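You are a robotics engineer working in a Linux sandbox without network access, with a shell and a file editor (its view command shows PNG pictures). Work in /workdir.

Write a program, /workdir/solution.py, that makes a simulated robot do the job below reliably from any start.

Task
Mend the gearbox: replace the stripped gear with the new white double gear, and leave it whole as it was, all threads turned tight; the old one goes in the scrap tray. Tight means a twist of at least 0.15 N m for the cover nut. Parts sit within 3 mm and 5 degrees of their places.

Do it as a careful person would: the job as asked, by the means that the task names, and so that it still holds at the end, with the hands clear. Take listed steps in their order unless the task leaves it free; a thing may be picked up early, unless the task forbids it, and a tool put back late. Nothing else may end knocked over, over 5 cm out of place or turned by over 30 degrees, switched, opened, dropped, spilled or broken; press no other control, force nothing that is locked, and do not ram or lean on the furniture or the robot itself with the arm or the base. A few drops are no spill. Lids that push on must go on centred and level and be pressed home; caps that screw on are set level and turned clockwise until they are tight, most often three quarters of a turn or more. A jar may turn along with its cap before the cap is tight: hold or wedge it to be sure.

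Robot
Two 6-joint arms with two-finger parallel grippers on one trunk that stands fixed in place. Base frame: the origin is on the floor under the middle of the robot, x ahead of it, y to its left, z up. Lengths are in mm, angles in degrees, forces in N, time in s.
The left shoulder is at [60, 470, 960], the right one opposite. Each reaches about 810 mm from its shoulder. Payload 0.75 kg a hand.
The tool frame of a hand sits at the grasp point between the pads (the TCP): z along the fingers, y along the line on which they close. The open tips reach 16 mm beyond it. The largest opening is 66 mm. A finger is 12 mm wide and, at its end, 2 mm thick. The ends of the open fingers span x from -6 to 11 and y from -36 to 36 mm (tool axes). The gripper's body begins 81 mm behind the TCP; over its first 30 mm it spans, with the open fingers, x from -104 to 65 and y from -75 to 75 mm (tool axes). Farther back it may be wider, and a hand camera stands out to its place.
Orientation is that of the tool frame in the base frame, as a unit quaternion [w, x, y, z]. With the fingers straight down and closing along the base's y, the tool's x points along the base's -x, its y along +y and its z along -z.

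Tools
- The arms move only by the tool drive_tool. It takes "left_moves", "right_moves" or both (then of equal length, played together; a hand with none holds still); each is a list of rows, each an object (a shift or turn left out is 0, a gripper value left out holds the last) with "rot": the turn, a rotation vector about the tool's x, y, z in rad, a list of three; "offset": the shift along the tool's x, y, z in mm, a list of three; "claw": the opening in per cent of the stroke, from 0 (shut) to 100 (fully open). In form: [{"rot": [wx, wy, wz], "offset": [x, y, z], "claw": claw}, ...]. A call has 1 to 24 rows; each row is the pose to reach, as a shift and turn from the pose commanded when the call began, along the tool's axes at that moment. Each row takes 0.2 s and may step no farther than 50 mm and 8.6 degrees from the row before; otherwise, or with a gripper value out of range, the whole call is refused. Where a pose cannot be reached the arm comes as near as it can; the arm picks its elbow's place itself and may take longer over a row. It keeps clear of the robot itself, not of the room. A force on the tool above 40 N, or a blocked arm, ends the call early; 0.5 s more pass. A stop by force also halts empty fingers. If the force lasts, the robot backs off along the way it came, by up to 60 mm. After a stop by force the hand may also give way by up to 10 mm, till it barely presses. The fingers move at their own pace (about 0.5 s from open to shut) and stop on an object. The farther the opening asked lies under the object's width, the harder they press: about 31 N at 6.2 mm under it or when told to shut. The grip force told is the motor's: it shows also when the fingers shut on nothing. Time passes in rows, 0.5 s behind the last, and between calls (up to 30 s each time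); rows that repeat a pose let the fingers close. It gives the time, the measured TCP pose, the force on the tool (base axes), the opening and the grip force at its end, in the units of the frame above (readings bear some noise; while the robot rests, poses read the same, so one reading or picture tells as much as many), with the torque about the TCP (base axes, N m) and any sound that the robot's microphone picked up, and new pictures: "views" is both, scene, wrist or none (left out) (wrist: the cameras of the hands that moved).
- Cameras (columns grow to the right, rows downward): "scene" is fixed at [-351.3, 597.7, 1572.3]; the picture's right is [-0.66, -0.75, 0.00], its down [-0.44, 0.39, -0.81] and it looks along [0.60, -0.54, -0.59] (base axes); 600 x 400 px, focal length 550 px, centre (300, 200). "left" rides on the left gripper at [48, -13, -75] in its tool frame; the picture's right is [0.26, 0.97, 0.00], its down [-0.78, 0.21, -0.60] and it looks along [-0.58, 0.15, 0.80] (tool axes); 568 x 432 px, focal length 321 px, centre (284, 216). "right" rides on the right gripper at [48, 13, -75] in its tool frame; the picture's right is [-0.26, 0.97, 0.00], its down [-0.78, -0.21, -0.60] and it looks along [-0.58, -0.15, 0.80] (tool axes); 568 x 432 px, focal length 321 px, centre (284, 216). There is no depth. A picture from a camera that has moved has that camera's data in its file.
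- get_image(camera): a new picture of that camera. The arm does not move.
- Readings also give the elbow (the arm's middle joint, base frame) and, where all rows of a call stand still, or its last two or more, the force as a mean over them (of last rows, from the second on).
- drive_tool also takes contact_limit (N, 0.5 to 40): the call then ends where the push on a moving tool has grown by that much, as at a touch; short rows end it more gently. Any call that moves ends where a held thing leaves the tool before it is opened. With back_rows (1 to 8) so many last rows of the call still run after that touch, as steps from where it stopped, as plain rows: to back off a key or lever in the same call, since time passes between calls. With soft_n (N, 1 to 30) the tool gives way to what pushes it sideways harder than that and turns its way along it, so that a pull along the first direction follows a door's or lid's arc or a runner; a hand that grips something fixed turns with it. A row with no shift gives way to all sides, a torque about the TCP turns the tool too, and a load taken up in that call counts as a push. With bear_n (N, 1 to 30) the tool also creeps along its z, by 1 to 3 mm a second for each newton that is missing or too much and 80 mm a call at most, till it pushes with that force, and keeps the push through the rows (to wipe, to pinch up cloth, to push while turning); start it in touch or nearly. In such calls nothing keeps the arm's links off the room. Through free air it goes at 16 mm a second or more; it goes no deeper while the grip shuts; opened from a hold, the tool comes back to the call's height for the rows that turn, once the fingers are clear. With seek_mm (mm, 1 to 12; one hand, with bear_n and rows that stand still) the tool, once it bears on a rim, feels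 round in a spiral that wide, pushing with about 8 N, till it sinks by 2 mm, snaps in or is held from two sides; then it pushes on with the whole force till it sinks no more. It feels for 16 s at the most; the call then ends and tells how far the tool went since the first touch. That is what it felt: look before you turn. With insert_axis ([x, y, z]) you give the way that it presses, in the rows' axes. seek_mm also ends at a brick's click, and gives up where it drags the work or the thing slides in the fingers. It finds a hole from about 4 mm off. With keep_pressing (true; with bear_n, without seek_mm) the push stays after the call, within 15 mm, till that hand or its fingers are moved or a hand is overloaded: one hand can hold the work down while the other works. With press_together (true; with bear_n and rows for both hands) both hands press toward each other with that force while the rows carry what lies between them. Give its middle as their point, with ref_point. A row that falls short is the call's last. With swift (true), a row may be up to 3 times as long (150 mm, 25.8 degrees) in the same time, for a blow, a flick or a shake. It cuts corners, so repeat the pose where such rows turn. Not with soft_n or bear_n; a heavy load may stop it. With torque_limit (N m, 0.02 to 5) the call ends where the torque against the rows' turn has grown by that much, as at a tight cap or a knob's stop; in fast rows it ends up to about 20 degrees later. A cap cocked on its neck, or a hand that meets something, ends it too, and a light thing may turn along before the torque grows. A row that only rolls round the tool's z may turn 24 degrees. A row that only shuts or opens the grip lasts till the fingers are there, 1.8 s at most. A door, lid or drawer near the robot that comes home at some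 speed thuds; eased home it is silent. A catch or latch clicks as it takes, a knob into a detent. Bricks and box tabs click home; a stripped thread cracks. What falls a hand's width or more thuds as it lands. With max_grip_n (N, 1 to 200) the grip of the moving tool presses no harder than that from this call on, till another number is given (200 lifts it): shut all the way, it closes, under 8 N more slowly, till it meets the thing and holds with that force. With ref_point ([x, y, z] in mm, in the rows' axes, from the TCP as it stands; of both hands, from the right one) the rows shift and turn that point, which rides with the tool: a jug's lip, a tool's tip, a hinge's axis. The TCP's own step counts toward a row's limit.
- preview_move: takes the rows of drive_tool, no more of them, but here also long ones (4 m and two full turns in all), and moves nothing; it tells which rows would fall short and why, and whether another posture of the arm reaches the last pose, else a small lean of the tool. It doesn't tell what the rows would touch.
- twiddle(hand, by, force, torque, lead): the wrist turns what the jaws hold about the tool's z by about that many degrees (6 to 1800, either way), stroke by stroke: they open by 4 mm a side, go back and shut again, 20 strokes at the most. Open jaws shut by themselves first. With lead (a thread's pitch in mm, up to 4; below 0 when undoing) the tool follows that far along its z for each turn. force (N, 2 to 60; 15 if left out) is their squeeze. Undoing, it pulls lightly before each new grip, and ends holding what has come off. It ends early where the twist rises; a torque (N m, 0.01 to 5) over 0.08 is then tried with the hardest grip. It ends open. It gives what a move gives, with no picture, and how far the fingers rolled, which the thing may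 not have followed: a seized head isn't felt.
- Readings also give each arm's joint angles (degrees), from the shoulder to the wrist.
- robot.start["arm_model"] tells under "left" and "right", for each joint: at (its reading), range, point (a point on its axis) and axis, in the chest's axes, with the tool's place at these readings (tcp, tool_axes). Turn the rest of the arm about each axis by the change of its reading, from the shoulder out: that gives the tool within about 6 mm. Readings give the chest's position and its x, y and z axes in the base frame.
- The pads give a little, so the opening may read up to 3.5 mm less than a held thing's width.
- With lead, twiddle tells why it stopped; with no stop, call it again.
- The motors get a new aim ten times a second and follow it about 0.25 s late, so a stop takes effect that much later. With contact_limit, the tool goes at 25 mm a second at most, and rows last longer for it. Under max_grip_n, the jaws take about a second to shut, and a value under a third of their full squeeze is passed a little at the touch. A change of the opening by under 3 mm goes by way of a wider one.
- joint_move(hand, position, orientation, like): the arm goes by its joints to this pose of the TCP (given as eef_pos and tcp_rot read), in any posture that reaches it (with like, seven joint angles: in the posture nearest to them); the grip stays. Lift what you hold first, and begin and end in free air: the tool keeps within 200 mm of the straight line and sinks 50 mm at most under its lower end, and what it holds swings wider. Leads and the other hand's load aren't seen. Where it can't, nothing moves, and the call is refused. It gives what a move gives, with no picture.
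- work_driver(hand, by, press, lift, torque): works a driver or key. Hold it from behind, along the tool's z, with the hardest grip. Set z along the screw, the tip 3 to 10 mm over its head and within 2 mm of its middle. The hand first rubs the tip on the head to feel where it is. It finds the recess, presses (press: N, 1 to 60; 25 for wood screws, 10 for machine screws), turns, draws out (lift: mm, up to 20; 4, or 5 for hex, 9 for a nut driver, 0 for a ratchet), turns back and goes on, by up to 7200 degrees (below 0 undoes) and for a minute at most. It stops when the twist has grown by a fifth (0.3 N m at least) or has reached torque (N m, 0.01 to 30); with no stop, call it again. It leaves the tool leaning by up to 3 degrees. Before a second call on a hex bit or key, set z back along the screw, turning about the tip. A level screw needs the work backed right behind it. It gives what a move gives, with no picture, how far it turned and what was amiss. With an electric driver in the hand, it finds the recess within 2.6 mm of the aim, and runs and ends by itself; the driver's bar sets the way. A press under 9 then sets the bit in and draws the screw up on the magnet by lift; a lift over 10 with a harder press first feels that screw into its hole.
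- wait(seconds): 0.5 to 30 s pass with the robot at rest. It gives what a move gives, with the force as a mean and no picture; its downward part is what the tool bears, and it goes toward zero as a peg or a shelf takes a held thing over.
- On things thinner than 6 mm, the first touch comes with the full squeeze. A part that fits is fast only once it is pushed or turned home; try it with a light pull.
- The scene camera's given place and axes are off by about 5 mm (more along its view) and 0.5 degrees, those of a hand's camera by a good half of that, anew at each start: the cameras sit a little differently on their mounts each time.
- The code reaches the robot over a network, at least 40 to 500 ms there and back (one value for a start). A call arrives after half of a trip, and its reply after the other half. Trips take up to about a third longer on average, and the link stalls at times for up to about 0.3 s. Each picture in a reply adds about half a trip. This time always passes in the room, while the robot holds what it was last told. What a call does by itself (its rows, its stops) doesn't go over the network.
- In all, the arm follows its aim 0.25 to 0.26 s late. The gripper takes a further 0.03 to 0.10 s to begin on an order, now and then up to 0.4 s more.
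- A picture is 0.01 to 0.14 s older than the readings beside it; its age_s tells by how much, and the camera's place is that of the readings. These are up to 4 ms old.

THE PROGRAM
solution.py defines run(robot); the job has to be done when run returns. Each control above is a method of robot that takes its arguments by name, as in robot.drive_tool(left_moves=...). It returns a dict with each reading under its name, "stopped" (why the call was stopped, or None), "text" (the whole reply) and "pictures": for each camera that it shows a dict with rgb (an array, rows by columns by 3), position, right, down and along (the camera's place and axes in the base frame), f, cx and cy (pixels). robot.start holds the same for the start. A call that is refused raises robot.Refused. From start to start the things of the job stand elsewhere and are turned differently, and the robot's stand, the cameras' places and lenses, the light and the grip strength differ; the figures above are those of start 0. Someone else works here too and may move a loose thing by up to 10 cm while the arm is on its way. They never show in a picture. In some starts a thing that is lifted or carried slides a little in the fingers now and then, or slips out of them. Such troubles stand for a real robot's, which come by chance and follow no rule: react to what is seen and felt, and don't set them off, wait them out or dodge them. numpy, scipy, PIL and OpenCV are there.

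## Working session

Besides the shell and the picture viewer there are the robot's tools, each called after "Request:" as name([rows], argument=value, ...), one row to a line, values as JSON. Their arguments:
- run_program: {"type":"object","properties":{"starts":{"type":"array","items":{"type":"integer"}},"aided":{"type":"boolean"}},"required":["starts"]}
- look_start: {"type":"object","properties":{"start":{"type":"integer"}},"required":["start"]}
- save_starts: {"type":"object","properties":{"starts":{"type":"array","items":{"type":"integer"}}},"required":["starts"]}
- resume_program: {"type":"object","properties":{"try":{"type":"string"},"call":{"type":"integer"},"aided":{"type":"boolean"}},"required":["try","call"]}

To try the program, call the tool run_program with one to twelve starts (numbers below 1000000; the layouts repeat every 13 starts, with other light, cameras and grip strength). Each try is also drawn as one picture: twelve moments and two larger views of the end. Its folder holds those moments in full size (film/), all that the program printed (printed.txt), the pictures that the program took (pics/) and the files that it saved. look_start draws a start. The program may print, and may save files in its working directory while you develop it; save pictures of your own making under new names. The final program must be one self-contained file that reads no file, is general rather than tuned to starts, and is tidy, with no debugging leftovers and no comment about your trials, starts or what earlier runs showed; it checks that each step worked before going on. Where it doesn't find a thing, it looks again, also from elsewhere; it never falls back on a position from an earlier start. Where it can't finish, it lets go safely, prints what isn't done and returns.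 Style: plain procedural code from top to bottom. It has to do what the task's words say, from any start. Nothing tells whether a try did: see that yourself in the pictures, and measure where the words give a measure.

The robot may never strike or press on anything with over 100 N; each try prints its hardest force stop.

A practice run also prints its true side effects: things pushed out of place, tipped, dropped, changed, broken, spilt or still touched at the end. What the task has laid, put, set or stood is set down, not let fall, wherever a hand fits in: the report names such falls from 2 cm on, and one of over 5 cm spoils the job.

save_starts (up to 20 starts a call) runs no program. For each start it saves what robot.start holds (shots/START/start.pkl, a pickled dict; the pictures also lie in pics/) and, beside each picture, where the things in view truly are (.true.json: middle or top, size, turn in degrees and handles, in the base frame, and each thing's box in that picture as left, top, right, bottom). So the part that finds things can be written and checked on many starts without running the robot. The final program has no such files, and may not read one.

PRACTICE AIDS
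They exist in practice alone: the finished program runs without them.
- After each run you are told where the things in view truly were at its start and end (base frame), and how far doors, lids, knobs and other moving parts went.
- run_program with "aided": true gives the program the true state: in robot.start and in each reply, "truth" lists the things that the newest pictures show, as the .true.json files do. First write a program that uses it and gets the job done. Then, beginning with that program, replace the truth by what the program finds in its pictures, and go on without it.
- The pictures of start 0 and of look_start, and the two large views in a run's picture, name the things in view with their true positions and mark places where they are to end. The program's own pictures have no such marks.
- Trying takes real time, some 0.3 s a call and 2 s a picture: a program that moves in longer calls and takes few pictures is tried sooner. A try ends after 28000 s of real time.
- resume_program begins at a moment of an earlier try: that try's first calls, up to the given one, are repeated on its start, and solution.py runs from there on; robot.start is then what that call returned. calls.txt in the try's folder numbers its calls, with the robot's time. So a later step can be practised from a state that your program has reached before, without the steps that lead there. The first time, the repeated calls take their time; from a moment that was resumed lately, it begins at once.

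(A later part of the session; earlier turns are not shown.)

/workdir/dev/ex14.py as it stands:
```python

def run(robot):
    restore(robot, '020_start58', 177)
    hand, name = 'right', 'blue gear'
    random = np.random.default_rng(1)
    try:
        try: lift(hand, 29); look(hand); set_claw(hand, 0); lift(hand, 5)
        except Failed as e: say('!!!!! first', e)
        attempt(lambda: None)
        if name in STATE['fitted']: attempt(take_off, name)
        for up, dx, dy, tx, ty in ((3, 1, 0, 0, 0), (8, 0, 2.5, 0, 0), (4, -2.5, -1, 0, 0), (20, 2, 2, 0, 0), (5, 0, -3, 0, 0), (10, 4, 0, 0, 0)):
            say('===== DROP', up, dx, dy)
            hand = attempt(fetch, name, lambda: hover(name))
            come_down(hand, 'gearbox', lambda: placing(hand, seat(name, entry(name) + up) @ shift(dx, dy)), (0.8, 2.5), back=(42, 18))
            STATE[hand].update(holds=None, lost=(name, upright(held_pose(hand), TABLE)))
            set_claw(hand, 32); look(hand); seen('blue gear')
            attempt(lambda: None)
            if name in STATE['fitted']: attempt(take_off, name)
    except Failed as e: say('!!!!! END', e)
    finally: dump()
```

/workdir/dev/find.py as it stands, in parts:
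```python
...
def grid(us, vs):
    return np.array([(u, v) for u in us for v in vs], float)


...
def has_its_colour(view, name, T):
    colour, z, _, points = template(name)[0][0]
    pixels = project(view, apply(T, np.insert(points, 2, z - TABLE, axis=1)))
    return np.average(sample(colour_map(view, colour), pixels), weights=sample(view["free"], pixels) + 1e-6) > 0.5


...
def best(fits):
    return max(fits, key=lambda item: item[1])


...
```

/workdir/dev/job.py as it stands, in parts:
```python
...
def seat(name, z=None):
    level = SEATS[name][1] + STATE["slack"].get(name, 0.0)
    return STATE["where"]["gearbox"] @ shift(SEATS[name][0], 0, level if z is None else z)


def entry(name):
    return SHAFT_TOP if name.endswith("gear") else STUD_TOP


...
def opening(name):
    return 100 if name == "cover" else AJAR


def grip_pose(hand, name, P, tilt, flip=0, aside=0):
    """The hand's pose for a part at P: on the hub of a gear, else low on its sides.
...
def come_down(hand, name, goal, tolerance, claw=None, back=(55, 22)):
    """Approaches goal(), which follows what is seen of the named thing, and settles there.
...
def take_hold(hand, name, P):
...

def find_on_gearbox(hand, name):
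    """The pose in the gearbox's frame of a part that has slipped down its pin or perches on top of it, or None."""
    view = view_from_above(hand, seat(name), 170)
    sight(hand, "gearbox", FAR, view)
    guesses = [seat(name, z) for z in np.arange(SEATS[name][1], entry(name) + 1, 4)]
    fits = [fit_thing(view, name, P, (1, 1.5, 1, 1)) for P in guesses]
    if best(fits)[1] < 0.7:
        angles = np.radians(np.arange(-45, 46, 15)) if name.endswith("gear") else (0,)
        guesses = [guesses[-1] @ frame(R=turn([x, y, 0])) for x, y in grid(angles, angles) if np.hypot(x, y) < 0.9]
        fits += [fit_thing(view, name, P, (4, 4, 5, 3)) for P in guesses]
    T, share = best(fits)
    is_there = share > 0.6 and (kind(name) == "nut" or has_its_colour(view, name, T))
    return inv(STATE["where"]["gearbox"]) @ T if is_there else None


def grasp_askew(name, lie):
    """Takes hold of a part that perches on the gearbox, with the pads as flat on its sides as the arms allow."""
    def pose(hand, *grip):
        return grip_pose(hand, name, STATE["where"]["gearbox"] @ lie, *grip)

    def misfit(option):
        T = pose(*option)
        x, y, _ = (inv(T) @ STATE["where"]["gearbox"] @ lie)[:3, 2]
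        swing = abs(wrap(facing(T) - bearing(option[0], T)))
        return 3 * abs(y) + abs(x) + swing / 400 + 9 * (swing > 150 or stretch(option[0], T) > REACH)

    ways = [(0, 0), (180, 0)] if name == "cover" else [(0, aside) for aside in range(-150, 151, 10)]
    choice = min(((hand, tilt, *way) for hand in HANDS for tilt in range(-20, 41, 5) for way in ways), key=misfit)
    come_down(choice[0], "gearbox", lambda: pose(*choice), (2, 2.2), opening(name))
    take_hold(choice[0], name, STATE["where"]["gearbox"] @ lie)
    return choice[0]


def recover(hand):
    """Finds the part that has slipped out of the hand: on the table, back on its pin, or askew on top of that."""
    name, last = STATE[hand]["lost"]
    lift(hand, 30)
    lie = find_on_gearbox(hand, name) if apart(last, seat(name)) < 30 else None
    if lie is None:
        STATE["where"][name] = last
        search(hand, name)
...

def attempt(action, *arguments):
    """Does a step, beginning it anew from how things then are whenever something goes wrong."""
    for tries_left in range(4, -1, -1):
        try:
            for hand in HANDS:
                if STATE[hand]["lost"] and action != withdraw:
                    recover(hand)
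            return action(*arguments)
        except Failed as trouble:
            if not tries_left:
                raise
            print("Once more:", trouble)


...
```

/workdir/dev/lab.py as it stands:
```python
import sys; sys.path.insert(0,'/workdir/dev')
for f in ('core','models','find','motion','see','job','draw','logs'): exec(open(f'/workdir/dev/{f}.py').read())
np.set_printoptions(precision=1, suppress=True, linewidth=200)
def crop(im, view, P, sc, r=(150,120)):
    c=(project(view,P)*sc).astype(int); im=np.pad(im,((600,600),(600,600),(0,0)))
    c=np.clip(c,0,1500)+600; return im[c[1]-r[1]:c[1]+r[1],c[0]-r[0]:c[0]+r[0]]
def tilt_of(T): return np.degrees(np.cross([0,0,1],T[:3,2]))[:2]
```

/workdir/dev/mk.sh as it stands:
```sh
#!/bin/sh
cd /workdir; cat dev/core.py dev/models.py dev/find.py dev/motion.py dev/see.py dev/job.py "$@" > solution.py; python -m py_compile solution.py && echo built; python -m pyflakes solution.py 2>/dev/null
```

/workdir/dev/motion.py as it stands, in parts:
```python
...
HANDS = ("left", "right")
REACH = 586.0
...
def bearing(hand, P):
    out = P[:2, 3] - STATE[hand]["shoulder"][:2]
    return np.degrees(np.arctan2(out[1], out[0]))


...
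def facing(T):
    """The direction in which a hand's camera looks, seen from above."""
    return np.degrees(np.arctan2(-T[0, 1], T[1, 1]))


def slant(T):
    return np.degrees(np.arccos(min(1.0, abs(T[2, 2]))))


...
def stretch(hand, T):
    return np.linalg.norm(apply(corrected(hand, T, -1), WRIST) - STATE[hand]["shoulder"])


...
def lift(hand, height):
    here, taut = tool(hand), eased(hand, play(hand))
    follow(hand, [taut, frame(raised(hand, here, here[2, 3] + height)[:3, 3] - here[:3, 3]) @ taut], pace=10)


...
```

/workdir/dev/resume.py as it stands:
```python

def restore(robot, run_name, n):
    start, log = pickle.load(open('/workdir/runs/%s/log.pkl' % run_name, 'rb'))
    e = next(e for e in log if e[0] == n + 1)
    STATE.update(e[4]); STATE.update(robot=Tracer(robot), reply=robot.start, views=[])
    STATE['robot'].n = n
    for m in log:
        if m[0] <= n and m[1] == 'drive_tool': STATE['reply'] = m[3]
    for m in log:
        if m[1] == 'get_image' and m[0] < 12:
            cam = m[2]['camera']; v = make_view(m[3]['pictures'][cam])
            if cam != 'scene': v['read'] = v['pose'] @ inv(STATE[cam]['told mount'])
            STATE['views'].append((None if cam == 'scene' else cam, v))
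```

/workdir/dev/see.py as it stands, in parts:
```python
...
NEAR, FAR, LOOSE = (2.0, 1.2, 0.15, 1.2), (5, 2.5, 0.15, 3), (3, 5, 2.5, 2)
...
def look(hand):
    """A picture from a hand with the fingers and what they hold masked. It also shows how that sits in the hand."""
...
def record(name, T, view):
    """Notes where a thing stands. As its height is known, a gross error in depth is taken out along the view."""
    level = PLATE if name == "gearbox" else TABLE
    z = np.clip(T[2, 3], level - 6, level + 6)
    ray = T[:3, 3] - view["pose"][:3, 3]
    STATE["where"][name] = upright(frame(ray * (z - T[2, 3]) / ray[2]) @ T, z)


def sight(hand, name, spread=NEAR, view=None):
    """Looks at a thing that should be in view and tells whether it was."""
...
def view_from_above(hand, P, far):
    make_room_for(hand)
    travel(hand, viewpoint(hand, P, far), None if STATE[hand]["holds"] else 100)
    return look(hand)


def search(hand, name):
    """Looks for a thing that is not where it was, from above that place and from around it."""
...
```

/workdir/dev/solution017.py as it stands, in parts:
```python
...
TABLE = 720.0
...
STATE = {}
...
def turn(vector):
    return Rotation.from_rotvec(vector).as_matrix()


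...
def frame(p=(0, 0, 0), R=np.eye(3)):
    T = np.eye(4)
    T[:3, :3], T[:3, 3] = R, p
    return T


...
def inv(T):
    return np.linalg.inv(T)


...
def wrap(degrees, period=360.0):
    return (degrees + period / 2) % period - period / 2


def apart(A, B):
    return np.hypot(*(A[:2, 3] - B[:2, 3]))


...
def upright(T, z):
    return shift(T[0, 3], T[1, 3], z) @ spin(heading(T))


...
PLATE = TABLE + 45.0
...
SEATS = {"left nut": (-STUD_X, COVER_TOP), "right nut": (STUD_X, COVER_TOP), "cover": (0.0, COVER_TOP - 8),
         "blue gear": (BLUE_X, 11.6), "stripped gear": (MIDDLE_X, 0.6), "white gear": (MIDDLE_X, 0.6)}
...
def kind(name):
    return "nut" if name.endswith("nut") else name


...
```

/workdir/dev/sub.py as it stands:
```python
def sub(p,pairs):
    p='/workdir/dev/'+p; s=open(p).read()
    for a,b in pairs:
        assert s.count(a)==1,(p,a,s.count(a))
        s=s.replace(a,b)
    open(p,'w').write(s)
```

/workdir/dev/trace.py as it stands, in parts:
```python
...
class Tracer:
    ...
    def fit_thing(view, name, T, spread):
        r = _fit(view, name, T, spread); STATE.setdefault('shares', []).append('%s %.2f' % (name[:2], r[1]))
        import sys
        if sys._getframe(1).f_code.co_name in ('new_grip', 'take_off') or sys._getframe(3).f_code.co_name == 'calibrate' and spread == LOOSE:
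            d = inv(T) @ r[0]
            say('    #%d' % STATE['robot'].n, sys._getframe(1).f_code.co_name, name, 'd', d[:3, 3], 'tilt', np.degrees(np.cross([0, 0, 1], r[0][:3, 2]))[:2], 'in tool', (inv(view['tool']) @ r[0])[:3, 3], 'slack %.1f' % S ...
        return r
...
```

```bash
cd /workdir; d=$(ls -d runs/024_*); grep -v 'nudge<\|relax<\|lower<\|lift<lower\|sink<' $d/trace.txt | sed -e 's/  */ /g' -e 's/off \[[^]]*\]//' -e 's/truth frame.*\(gear [0-9]* [-0-9]* [0-9]* y[-0-9]* t[0-9]*\); cover.*/truth \1/' | grep -v '#[0-9]* gearbox' | cut -c1-170
```

```text
178 t=309 r lift<run [400.3 -13.7 844.1]  F [0.6, 0.8, -4.1] -0.02 w 16.8 22.2 roll 2.2 
180 t=310 r set_claw<run [400.4 -13.5 845.7]  F [0.3, 0.4, -4.2] 0.01 w 16.8 21.7 roll 2.2 
181 t=311 r lift<run [399.9 -14.2 848.1]  F [0.0, -0.4, -3.9] -0.01 w 16.8 22.5 roll 2.2 
===== <lambda>
 truth gear 394 -12 830 y-80 t2
===== DROP 3 1 0
===== fetch blue gear <function run.<locals>.<lambda> at 0x7fb00aacb420>
 truth gear 394 -12 830 y-80 t2
182 t=313 r travel<come_down [398.6 -18.5 877.9]  F [2.5, 4.4, 1.6] 0.0 w 16.8 22.4 roll 2.2 
189 t=319 r set_claw<run [400.1 -15.7 838.3]  F [4.3, 7.9, 0.1] -0.02 w 21.1 0.1 roll 2.0 
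 truth gear 391 -17 815 y-83 t24
===== <lambda>
----- recover blue gear [397.4 -19.3 720. ]
191 t=321 r lift<recover [399.4 -16.2 865.8]  F [0.3, -0.2, -3.6] -0.03 w 21.1 0.1 roll 2.0 
192 t=323 r travel<view_from_above [393. -22.5 849.4]  F [4.9, 6.1, 0.3] -0.02 w 65.9 0.1 roll 1.7 
194 t=328 r travel<come_down [385. -45.9 897.2]  F [0.6, 1.6, 2.7] 0.02 w 33.1 0.0 roll -15.5 
198 t=332 r lift<expect [387.7 -37.8 886.7]  F [0.8, -0.4, -4.5] 0.0 w 33.1 0.1 roll -15.5 
199 t=335 r travel<view_from_above [358.2 -34.2 977.7]  F [1.3, 0.5, 2.8] -0.01 w 65.9 0.1 roll 1.5 
 fitted ['stripped gear'] {'left nut': 6.0, 'right nut': 6.0} None
 truth gear 391 -17 815 y-83 t24
!!!!! Once more: the gearbox is not where it was []
----- recover blue gear [397.4 -19.3 720. ]
201 t=337 r lift<recover [ 358.3 -33.5 1014.9]  F [-1.3, -2.6, -2.8] -0.02 w 65.9 0.1 roll 1.5 
202 t=340 r travel<view_from_above [394.8 -17. 864.5]  F [0.1, 1.0, 2.3] 0.02 w 65.9 0.1 roll 1.7 
204 t=344 r travel<come_down [385. -47.9 883.4]  F [0.8, 1.6, 2.0] 0.01 w 33.1 0.1 roll -15.5 
211 t=351 r lift<expect [392.8 -22.8 872.2]  F [0.3, 0.8, -4.5] -0.02 w 33.1 0.1 roll -15.3 
212 t=353 r travel<view_from_above [362.6 -34.8 977.1]  F [1.5, 0.7, 2.0] 0.02 w 65.9 0.1 roll 1.4 
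 fitted ['stripped gear'] {'left nut': 6.0, 'right nut': 6.0} None
 truth gear 391 -17 815 y-83 t24
!!!!! Once more: the gearbox is not where it was []
----- recover blue gear [397.4 -19.3 720. ]
214 t=356 r lift<recover [ 361.3 -35.4 1010.1]  F [-1.0, -1.3, -3.5] 0.01 w 65.9 0.0 roll 1.4 
215 t=358 r travel<view_from_above [396.3 -20. 863.5]  F [1.3, 1.1, 1.8] 0.03 w 65.9 0.1 roll 1.7 
217 t=362 r travel<come_down [381.7 -47.5 882.5]  F [-0.3, 0.7, 2.2] 0.02 w 33.1 0.2 roll -15.4 
224 t=369 r lift<expect [394.1 -23. 870. ]  F [0.8, -0.6, -4.2] 0.0 w 33.1 0.1 roll -15.0 
225 t=372 r travel<view_from_above [360.5 -34.8 977.6]  F [0.7, -0.3, 3.8] 0.01 w 65.9 0.1 roll 1.5 
 fitted ['stripped gear'] {'left nut': 6.0, 'right nut': 6.0} None
 truth gear 391 -17 815 y-83 t24
!!!!! Once more: the gearbox is not where it was []
----- recover blue gear [397.4 -19.3 720. ]
227 t=374 r lift<recover [ 360.1 -35.4 1008.7]  F [-0.1, -1.3, -2.5] 0.04 w 65.9 0.0 roll 1.5 
228 t=376 r travel<view_from_above [396.4 -16.6 861.4]  F [0.6, 1.8, 2.4] 0.07 w 65.9 0.0 roll 1.8 
230 t=381 r travel<come_down [383.2 -49.3 884.5]  F [0.6, 0.4, 2.4] 0.01 w 33.1 0.1 roll -16.1 
237 t=388 r lift<expect [393.4 -22.7 869.8]  F [-0.1, 0.4, -4.0] 0.0 w 33.1 0.0 roll -15.1 
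238 t=390 r travel<view_from_above [360.9 -33.6 977.3]  F [1.2, 2.1, 2.7] 0.04 w 65.9 0.1 roll 1.8 
 fitted ['stripped gear'] {'left nut': 6.0, 'right nut': 6.0} None
 truth gear 391 -17 815 y-83 t24
!!!!! Once more: the gearbox is not where it was []
----- recover blue gear [397.4 -19.3 720. ]
240 t=393 r lift<recover [ 360. -34.6 1009.2]  F [-1.3, 0.1, -3.4] 0.0 w 65.9 0.1 roll 1.8 
241 t=395 r travel<view_from_above [395.5 -18.5 862.9]  F [0.7, 1.6, 1.7] -0.01 w 65.9 0.1 roll 1.9 
243 t=400 r travel<come_down [384.7 -48.8 882.9]  F [-0.1, 1.5, 2.3] 0.0 w 33.1 0.0 roll -16.0 
250 t=406 r lift<expect [392.6 -23.1 869.9]  F [0.9, -0.2, -3.2] 0.0 w 33.1 0.1 roll -14.7 
251 t=409 r travel<view_from_above [358.7 -32.7 976.8]  F [1.9, 0.9, 2.0] 0.02 w 65.9 0.0 roll 1.9 
 fitted ['stripped gear'] {'left nut': 6.0, 'right nut': 6.0} None
 truth gear 391 -17 815 y-83 t24
!!!!! END the gearbox is not where it was
```

```bash
cd /workdir/dev; cat > /tmp/e.py <<'EOF'
from sub import sub
s=open('job.py').read()
a=s.index('def find_on_gearbox'); b=s.index('def attempt')
new='''def find_on_gearbox(hand, name):
    """The pose of a part that has slipped down its pin or perches on top of it, or None."""
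    view = view_from_above(hand, seat(name), 190)
    sight(hand, "gearbox", FAR, view)
    guesses = [seat(name, z) for z in np.arange(SEATS[name][1], entry(name) + 1, 4)]
    fits = [fit_thing(view, name, P, (1, 1.5, 1, 1)) for P in guesses]
    if best(fits)[1] < 0.7:
        angles = np.radians(np.arange(-45, 46, 15)) if name.endswith("gear") else (0,)
        guesses = [guesses[-1] @ frame(R=turn([x, y, 0])) for x, y in grid(angles, angles) if np.hypot(x, y) < 0.9]
        fits += [fit_thing(view, name, P, (4, 4, 5, 3)) for P in guesses]
    T, share = best(fits)
    return T if share > 0.6 and (kind(name) == "nut" or has_its_colour(view, name, T)) else None


def grasp_askew(name):
    """Takes hold of a part that perches on the gearbox, with the pads as flat on its sides as the arms allow."""
    def pose(hand, *grip):
        return grip_pose(hand, name, STATE["where"][name], *grip)

    def misfit(option):
        T = pose(*option)
        x, y, _ = (inv(T) @ STATE["where"][name])[:3, 2]
        swing = abs(wrap(facing(T) - bearing(option[0], T)))
        return 3 * abs(y) + abs(x) + swing / 400 + 9 * (swing > 150 or stretch(option[0], T) > REACH)

    ways = [(0, 0), (180, 0)] if name == "cover" else [(0, aside) for aside in range(-150, 151, 10)]
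    choice = min(((hand, tilt, *way) for hand in HANDS for tilt in range(-20, 41, 5) for way in ways), key=misfit)
    come_down(choice[0], name, lambda: pose(*choice), (2, 2.2), opening(name))
    take_hold(choice[0], name, STATE["where"].pop(name))
    return choice[0]


def recover(hand):
    """Finds the part that has slipped out of the hand: on the table, back on its pin, or askew on top of that."""
    name, last = STATE[hand]["lost"]
    lift(hand, 30)
    P = find_on_gearbox(hand, name) if apart(last, seat(name)) < 30 else None
    STATE["where"][name] = last if P is None else P
    if P is None:
        search(hand, name)
    elif slant(P) < 6 and apart(P, seat(name)) < 4:
        above = STATE["where"].pop(name)[2, 3] - seat(name, SEATS[name][1])[2, 3]
        STATE["fitted"].add(name)
        if kind(name) != "nut" and above > 2.5:
            STATE["slack"][name] = above
    else:
        taker = grasp_askew(name)
        STATE[hand]["lost"] = None
        lift(taker, 35)
        look(taker)
    STATE[hand]["lost"] = None


'''
open('job.py','w').write(s[:a]+new+s[b:])
sub('see.py',[('''    """Notes where a thing stands. As its height is known, a gross error in depth is taken out along the view."""
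    level = PLATE if name == "gearbox" else TABLE
    z = np.clip(T[2, 3], level - 6, level + 6)
    ray = T[:3, 3] - view["pose"][:3, 3]
    STATE["where"][name] = upright(frame(ray * (z - T[2, 3]) / ray[2]) @ T, z)
''','''    """Notes where a thing is. Unless it perches on the gearbox, it stands upright at a known height,
    and a gross error in depth is taken out along the view."""
    level = PLATE if name == "gearbox" else TABLE
    z = np.clip(T[2, 3], level - 6, level + 6)
    ray = T[:3, 3] - view["pose"][:3, 3]
    STATE["where"][name] = T if T[2, 3] > level + 60 else upright(frame(ray * (z - T[2, 3]) / ray[2]) @ T, z)
''')])
EOF
PYTHONPATH=. python /tmp/e.py; ./mk.sh /workdir/dev/trace.py /workdir/dev/resume.py /workdir/dev/ex14.py
cat > st.sh <<'EOF'
#!/bin/sh
# st.sh run : short trace
grep -v 'nudge<\|relax<\|lower<\|lift<lower\|sink<\|<lambda>' /workdir/runs/$1/trace.txt | sed -e 's/  */ /g' -e 's/off \[[^]]*\]//' -e "s/truth frame.*\(gear [0-9]* [-0-9]* [0-9]* y[-0-9]* t[0-9]*\); cover.*/truth \1/" | grep -v '#[0-9]* gearbox' | cut -c1-${2:-170}
EOF
chmod +x st.sh
```

```text
built
```

Request:
resume_program(try="020_start58", call=177, aided=true)

```text
start 58: the program ran to its end; ended at 483 s after 144 calls; force stops 0; side effects: none; picture: runs/025_start58/film.png
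truly, at the start (base frame, mm): gearbox frame middle [390.0, 20.0, 769.0], turned -84.0 degrees; pinion middle [385.0, 63.0, 772.0], turned -84.0 degrees; white double gear middle [319.0, -145.0, 737.0], turned 126.0 degrees; blue gear middle [393.0, -12.0, 789.0], turned -84.0 degrees; gearbox cover middle [390.0, 20.0, 806.0], turned -84.0 degrees; cover nut middle [381.0, 95.0, 817.0], turned -84.0 degrees; cover nut middle [398.0, -56.0, 817.0], turned -84.0 degrees; stripped gear middle [390.0, 26.0, 783.0], turned -84.0 degrees; scrap tray top [379.0, 215.0, 724.0], turned -77.0 degrees; scrap tray middle [379.0, 215.0, 734.0], turned -77.0 degrees; insulated screwdriver middle [494.0, -133.0, 726.0], turned 180.0 degrees; test probe middle [504.0, 240.0, 726.0], turned -90.0 degrees; short link middle [539.0, -141.0, 728.0], turned -110.0 degrees; long link middle [547.0, 30.0, 728.0], turned -82.0 degrees
truly, at the end (base frame, mm): gearbox frame middle [389.0, 19.0, 769.0], turned -83.0 degrees; pinion middle [383.0, 62.0, 772.0], turned -83.0 degrees; white double gear middle [319.0, -145.0, 737.0], turned 126.0 degrees; blue gear middle [610.0, 122.0, 735.0], turned -133.0 degrees; gearbox cover middle [353.0, 402.0, 724.0], turned -53.0 degrees; cover nut middle [284.0, 169.0, 727.0], turned -99.0 degrees; cover nut middle [396.0, -174.0, 727.0], turned -125.0 degrees; stripped gear middle [389.0, 25.0, 783.0], turned -83.0 degrees; scrap tray top [379.0, 215.0, 724.0], turned -77.0 degrees; insulated screwdriver middle [494.0, -133.0, 726.0], turned 180.0 degrees; short link middle [539.0, -141.0, 728.0], turned -110.0 degrees; long link middle [547.0, 30.0, 728.0], turned -82.0 degrees; scrap tray middle [379.0, 215.0, 734.0], turned -77.0 degrees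; printed wheel middle [522.0, 348.0, 760.0], turned to 0.0 degrees (shut 0.0, open 360.0); speed knob middle [509.0, 482.0, 752.0], turned to 0.0 degrees (shut 0.0, open 270.0); motor test rig middle [522.0, 420.0, 751.0], turned -90.0 degrees
truly, parts that move: space bar slides from 0 (shut) to 2 (open) mm: -0 at the start, -0 to -0 on the way, -0 at the end; printed wheel turns from 0 (shut) to 360 (open) degrees: 0 at the start, 0 to 0 on the way, 0 at the end; speed knob turns from 0 (shut) to 270 (open) degrees: 0 at the start, 0 to 0 on the way, 0 at the end; direction switch turns from -25 (shut) to 25 (open) degrees: -0 at the start, -0 to -0 on the way, -0 at the end
Once more: the blue gear is nowhere to be seen
Once more: the blue gear is nowhere to be seen
Once more: the blue gear is nowhere to be seen
Once more: the blue gear is nowhere to be seen
```

```bash
cd /workdir; dev/st.sh 025_start58 190 | grep -v 'travel<\|lift<'
```

```text
180 t=310 r set_claw<run [400.5 -13.5 845.4]  F [0.4, 0.4, -4.2] 0.02 w 16.8 21.7 roll 2.2 
 truth gear 394 -12 829 y-80 t2
===== DROP 3 1 0
 truth gear 394 -12 829 y-80 t2
189 t=319 r set_claw<run [403. -16.7 838.1]  F [9.4, 10.6, 2.7] 0.0 w 21.4 1.0 roll 1.9 
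 truth gear 396 -16 814 y-81 t22
----- recover blue gear [398.5 -18.6 720. ]
 #195 blue gear [397.8 -20.4 801.1] -91.6 ['bl 0.41', 'bl 0.88'] T(395 -16 815 y-82 t19) 
 #197 blue gear [398.3 -19.8 800.9] -91.5 ['bl 0.80'] T(395 -16 815 y-82 t19) 
 #200 blue gear [397.8 -19.5 801.4] -91.4 ['bl 0.86'] T(395 -16 815 y-82 t19) 
 settled True [0.1 0.2 4.5] -> [ 1.2 -0.1 -0.8] slant 0.2 swing 0.5
204 t=339 r set_claw<shut_on [401.3 -24.8 833.3]  F [3.2, 2.4, -0.7] 0.04 w 16.8 22.5 roll -93.3 
 fitted ['stripped gear'] {'left nut': 6.0, 'right nut': 6.0} ['bl 0.89']
 truth gear 394 -15 847 y-82 t18
 truth gear 394 -15 847 y-82 t18
===== DROP 8 0 2.5
 truth gear 394 -15 847 y-82 t18
 settled True [0.3 0.8 0.9] -> [0.3 0.6 0.7] slant 0.3 swing 0.2
215 t=352 r set_claw<run [402.4 -14.7 847.7]  F [0.4, 1.9, 0.0] 0.02 w 20.7 0.1 roll 1.6 
 truth gear 534 17 760 y39 t77
----- recover blue gear [399.8 -18.3 720. ]
 fitted ['stripped gear'] {'left nut': 6.0, 'right nut': 6.0} ['bl 0.26', 'bl 0.25', 'bl 0.22', 'bl 0.24', 'bl 0.22', 'bl 0.25', 'bl 0.25', 'bl 0.25', 'bl 0.28', 'bl 0.31', 'bl 0.26', 'bl 0.
 truth gear 610 122 735 y-133 t144
!!!!! Once more: the blue gear is nowhere to be seen ['bl 0.28', 'bl 0.30', 'bl 0.36', 'bl 0.41', 'bl 0.43', 'bl 0.51']
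----- recover blue gear [399.8 -18.3 720. ]
 fitted ['stripped gear'] {'left nut': 6.0, 'right nut': 6.0} ['bl 0.24', 'bl 0.22', 'bl 0.23', 'bl 0.20', 'bl 0.21', 'bl 0.24', 'bl 0.25', 'bl 0.23', 'bl 0.30', 'bl 0.25', 'bl 0.27', 'bl 0.
 truth gear 610 122 735 y-133 t144
!!!!! Once more: the blue gear is nowhere to be seen ['bl 0.31', 'bl 0.28', 'bl 0.38', 'bl 0.36', 'bl 0.43', 'bl 0.56']
----- recover blue gear [399.8 -18.3 720. ]
 fitted ['stripped gear'] {'left nut': 6.0, 'right nut': 6.0} ['bl 0.25', 'bl 0.23', 'bl 0.24', 'bl 0.24', 'bl 0.24', 'bl 0.24', 'bl 0.24', 'bl 0.27', 'bl 0.30', 'bl 0.27', 'bl 0.26', 'bl 0.
 truth gear 610 122 735 y-133 t144
!!!!! Once more: the blue gear is nowhere to be seen ['bl 0.36', 'bl 0.22', 'bl 0.38', 'bl 0.36', 'bl 0.39', 'bl 0.53']
----- recover blue gear [399.8 -18.3 720. ]
 fitted ['stripped gear'] {'left nut': 6.0, 'right nut': 6.0} ['bl 0.23', 'bl 0.24', 'bl 0.22', 'bl 0.27', 'bl 0.23', 'bl 0.22', 'bl 0.25', 'bl 0.25', 'bl 0.32', 'bl 0.28', 'bl 0.26', 'bl 0.
 truth gear 610 122 735 y-133 t144
!!!!! Once more: the blue gear is nowhere to be seen ['bl 0.34', 'bl 0.29', 'bl 0.35', 'bl 0.37', 'bl 0.43', 'bl 0.12']
----- recover blue gear [399.8 -18.3 720. ]
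 fitted ['stripped gear'] {'left nut': 6.0, 'right nut': 6.0} ['bl 0.25', 'bl 0.25', 'bl 0.27', 'bl 0.23', 'bl 0.23', 'bl 0.23', 'bl 0.21', 'bl 0.25', 'bl 0.30', 'bl 0.27', 'bl 0.27', 'bl 0.
 truth gear 610 122 735 y-133 t144
!!!!! END the blue gear is nowhere to be seen
```

```bash
cd /workdir/dev; ./mk.sh /workdir/dev/trace.py
timeout 500 python -u mock.py 0 0 2 2>&1 | tail -8 | cut -c1-200
```

```text
built
0 BAD t=601 calls=332 pics=141 box moved 20 0 cover:l1 white:r20 [] ['Once more: the right nut did not go on', 'Once more: the right nut did not go on', 'Once more: the right nut did not go on', 'Once
1 BAD t=582 calls=319 pics=137 box moved 0 0 cover:l1 [] ['Once more: the right nut did not go on', 'Once more: the right nut did not go on', 'Once more: the right nut did not go on', 'Once more: the 
```

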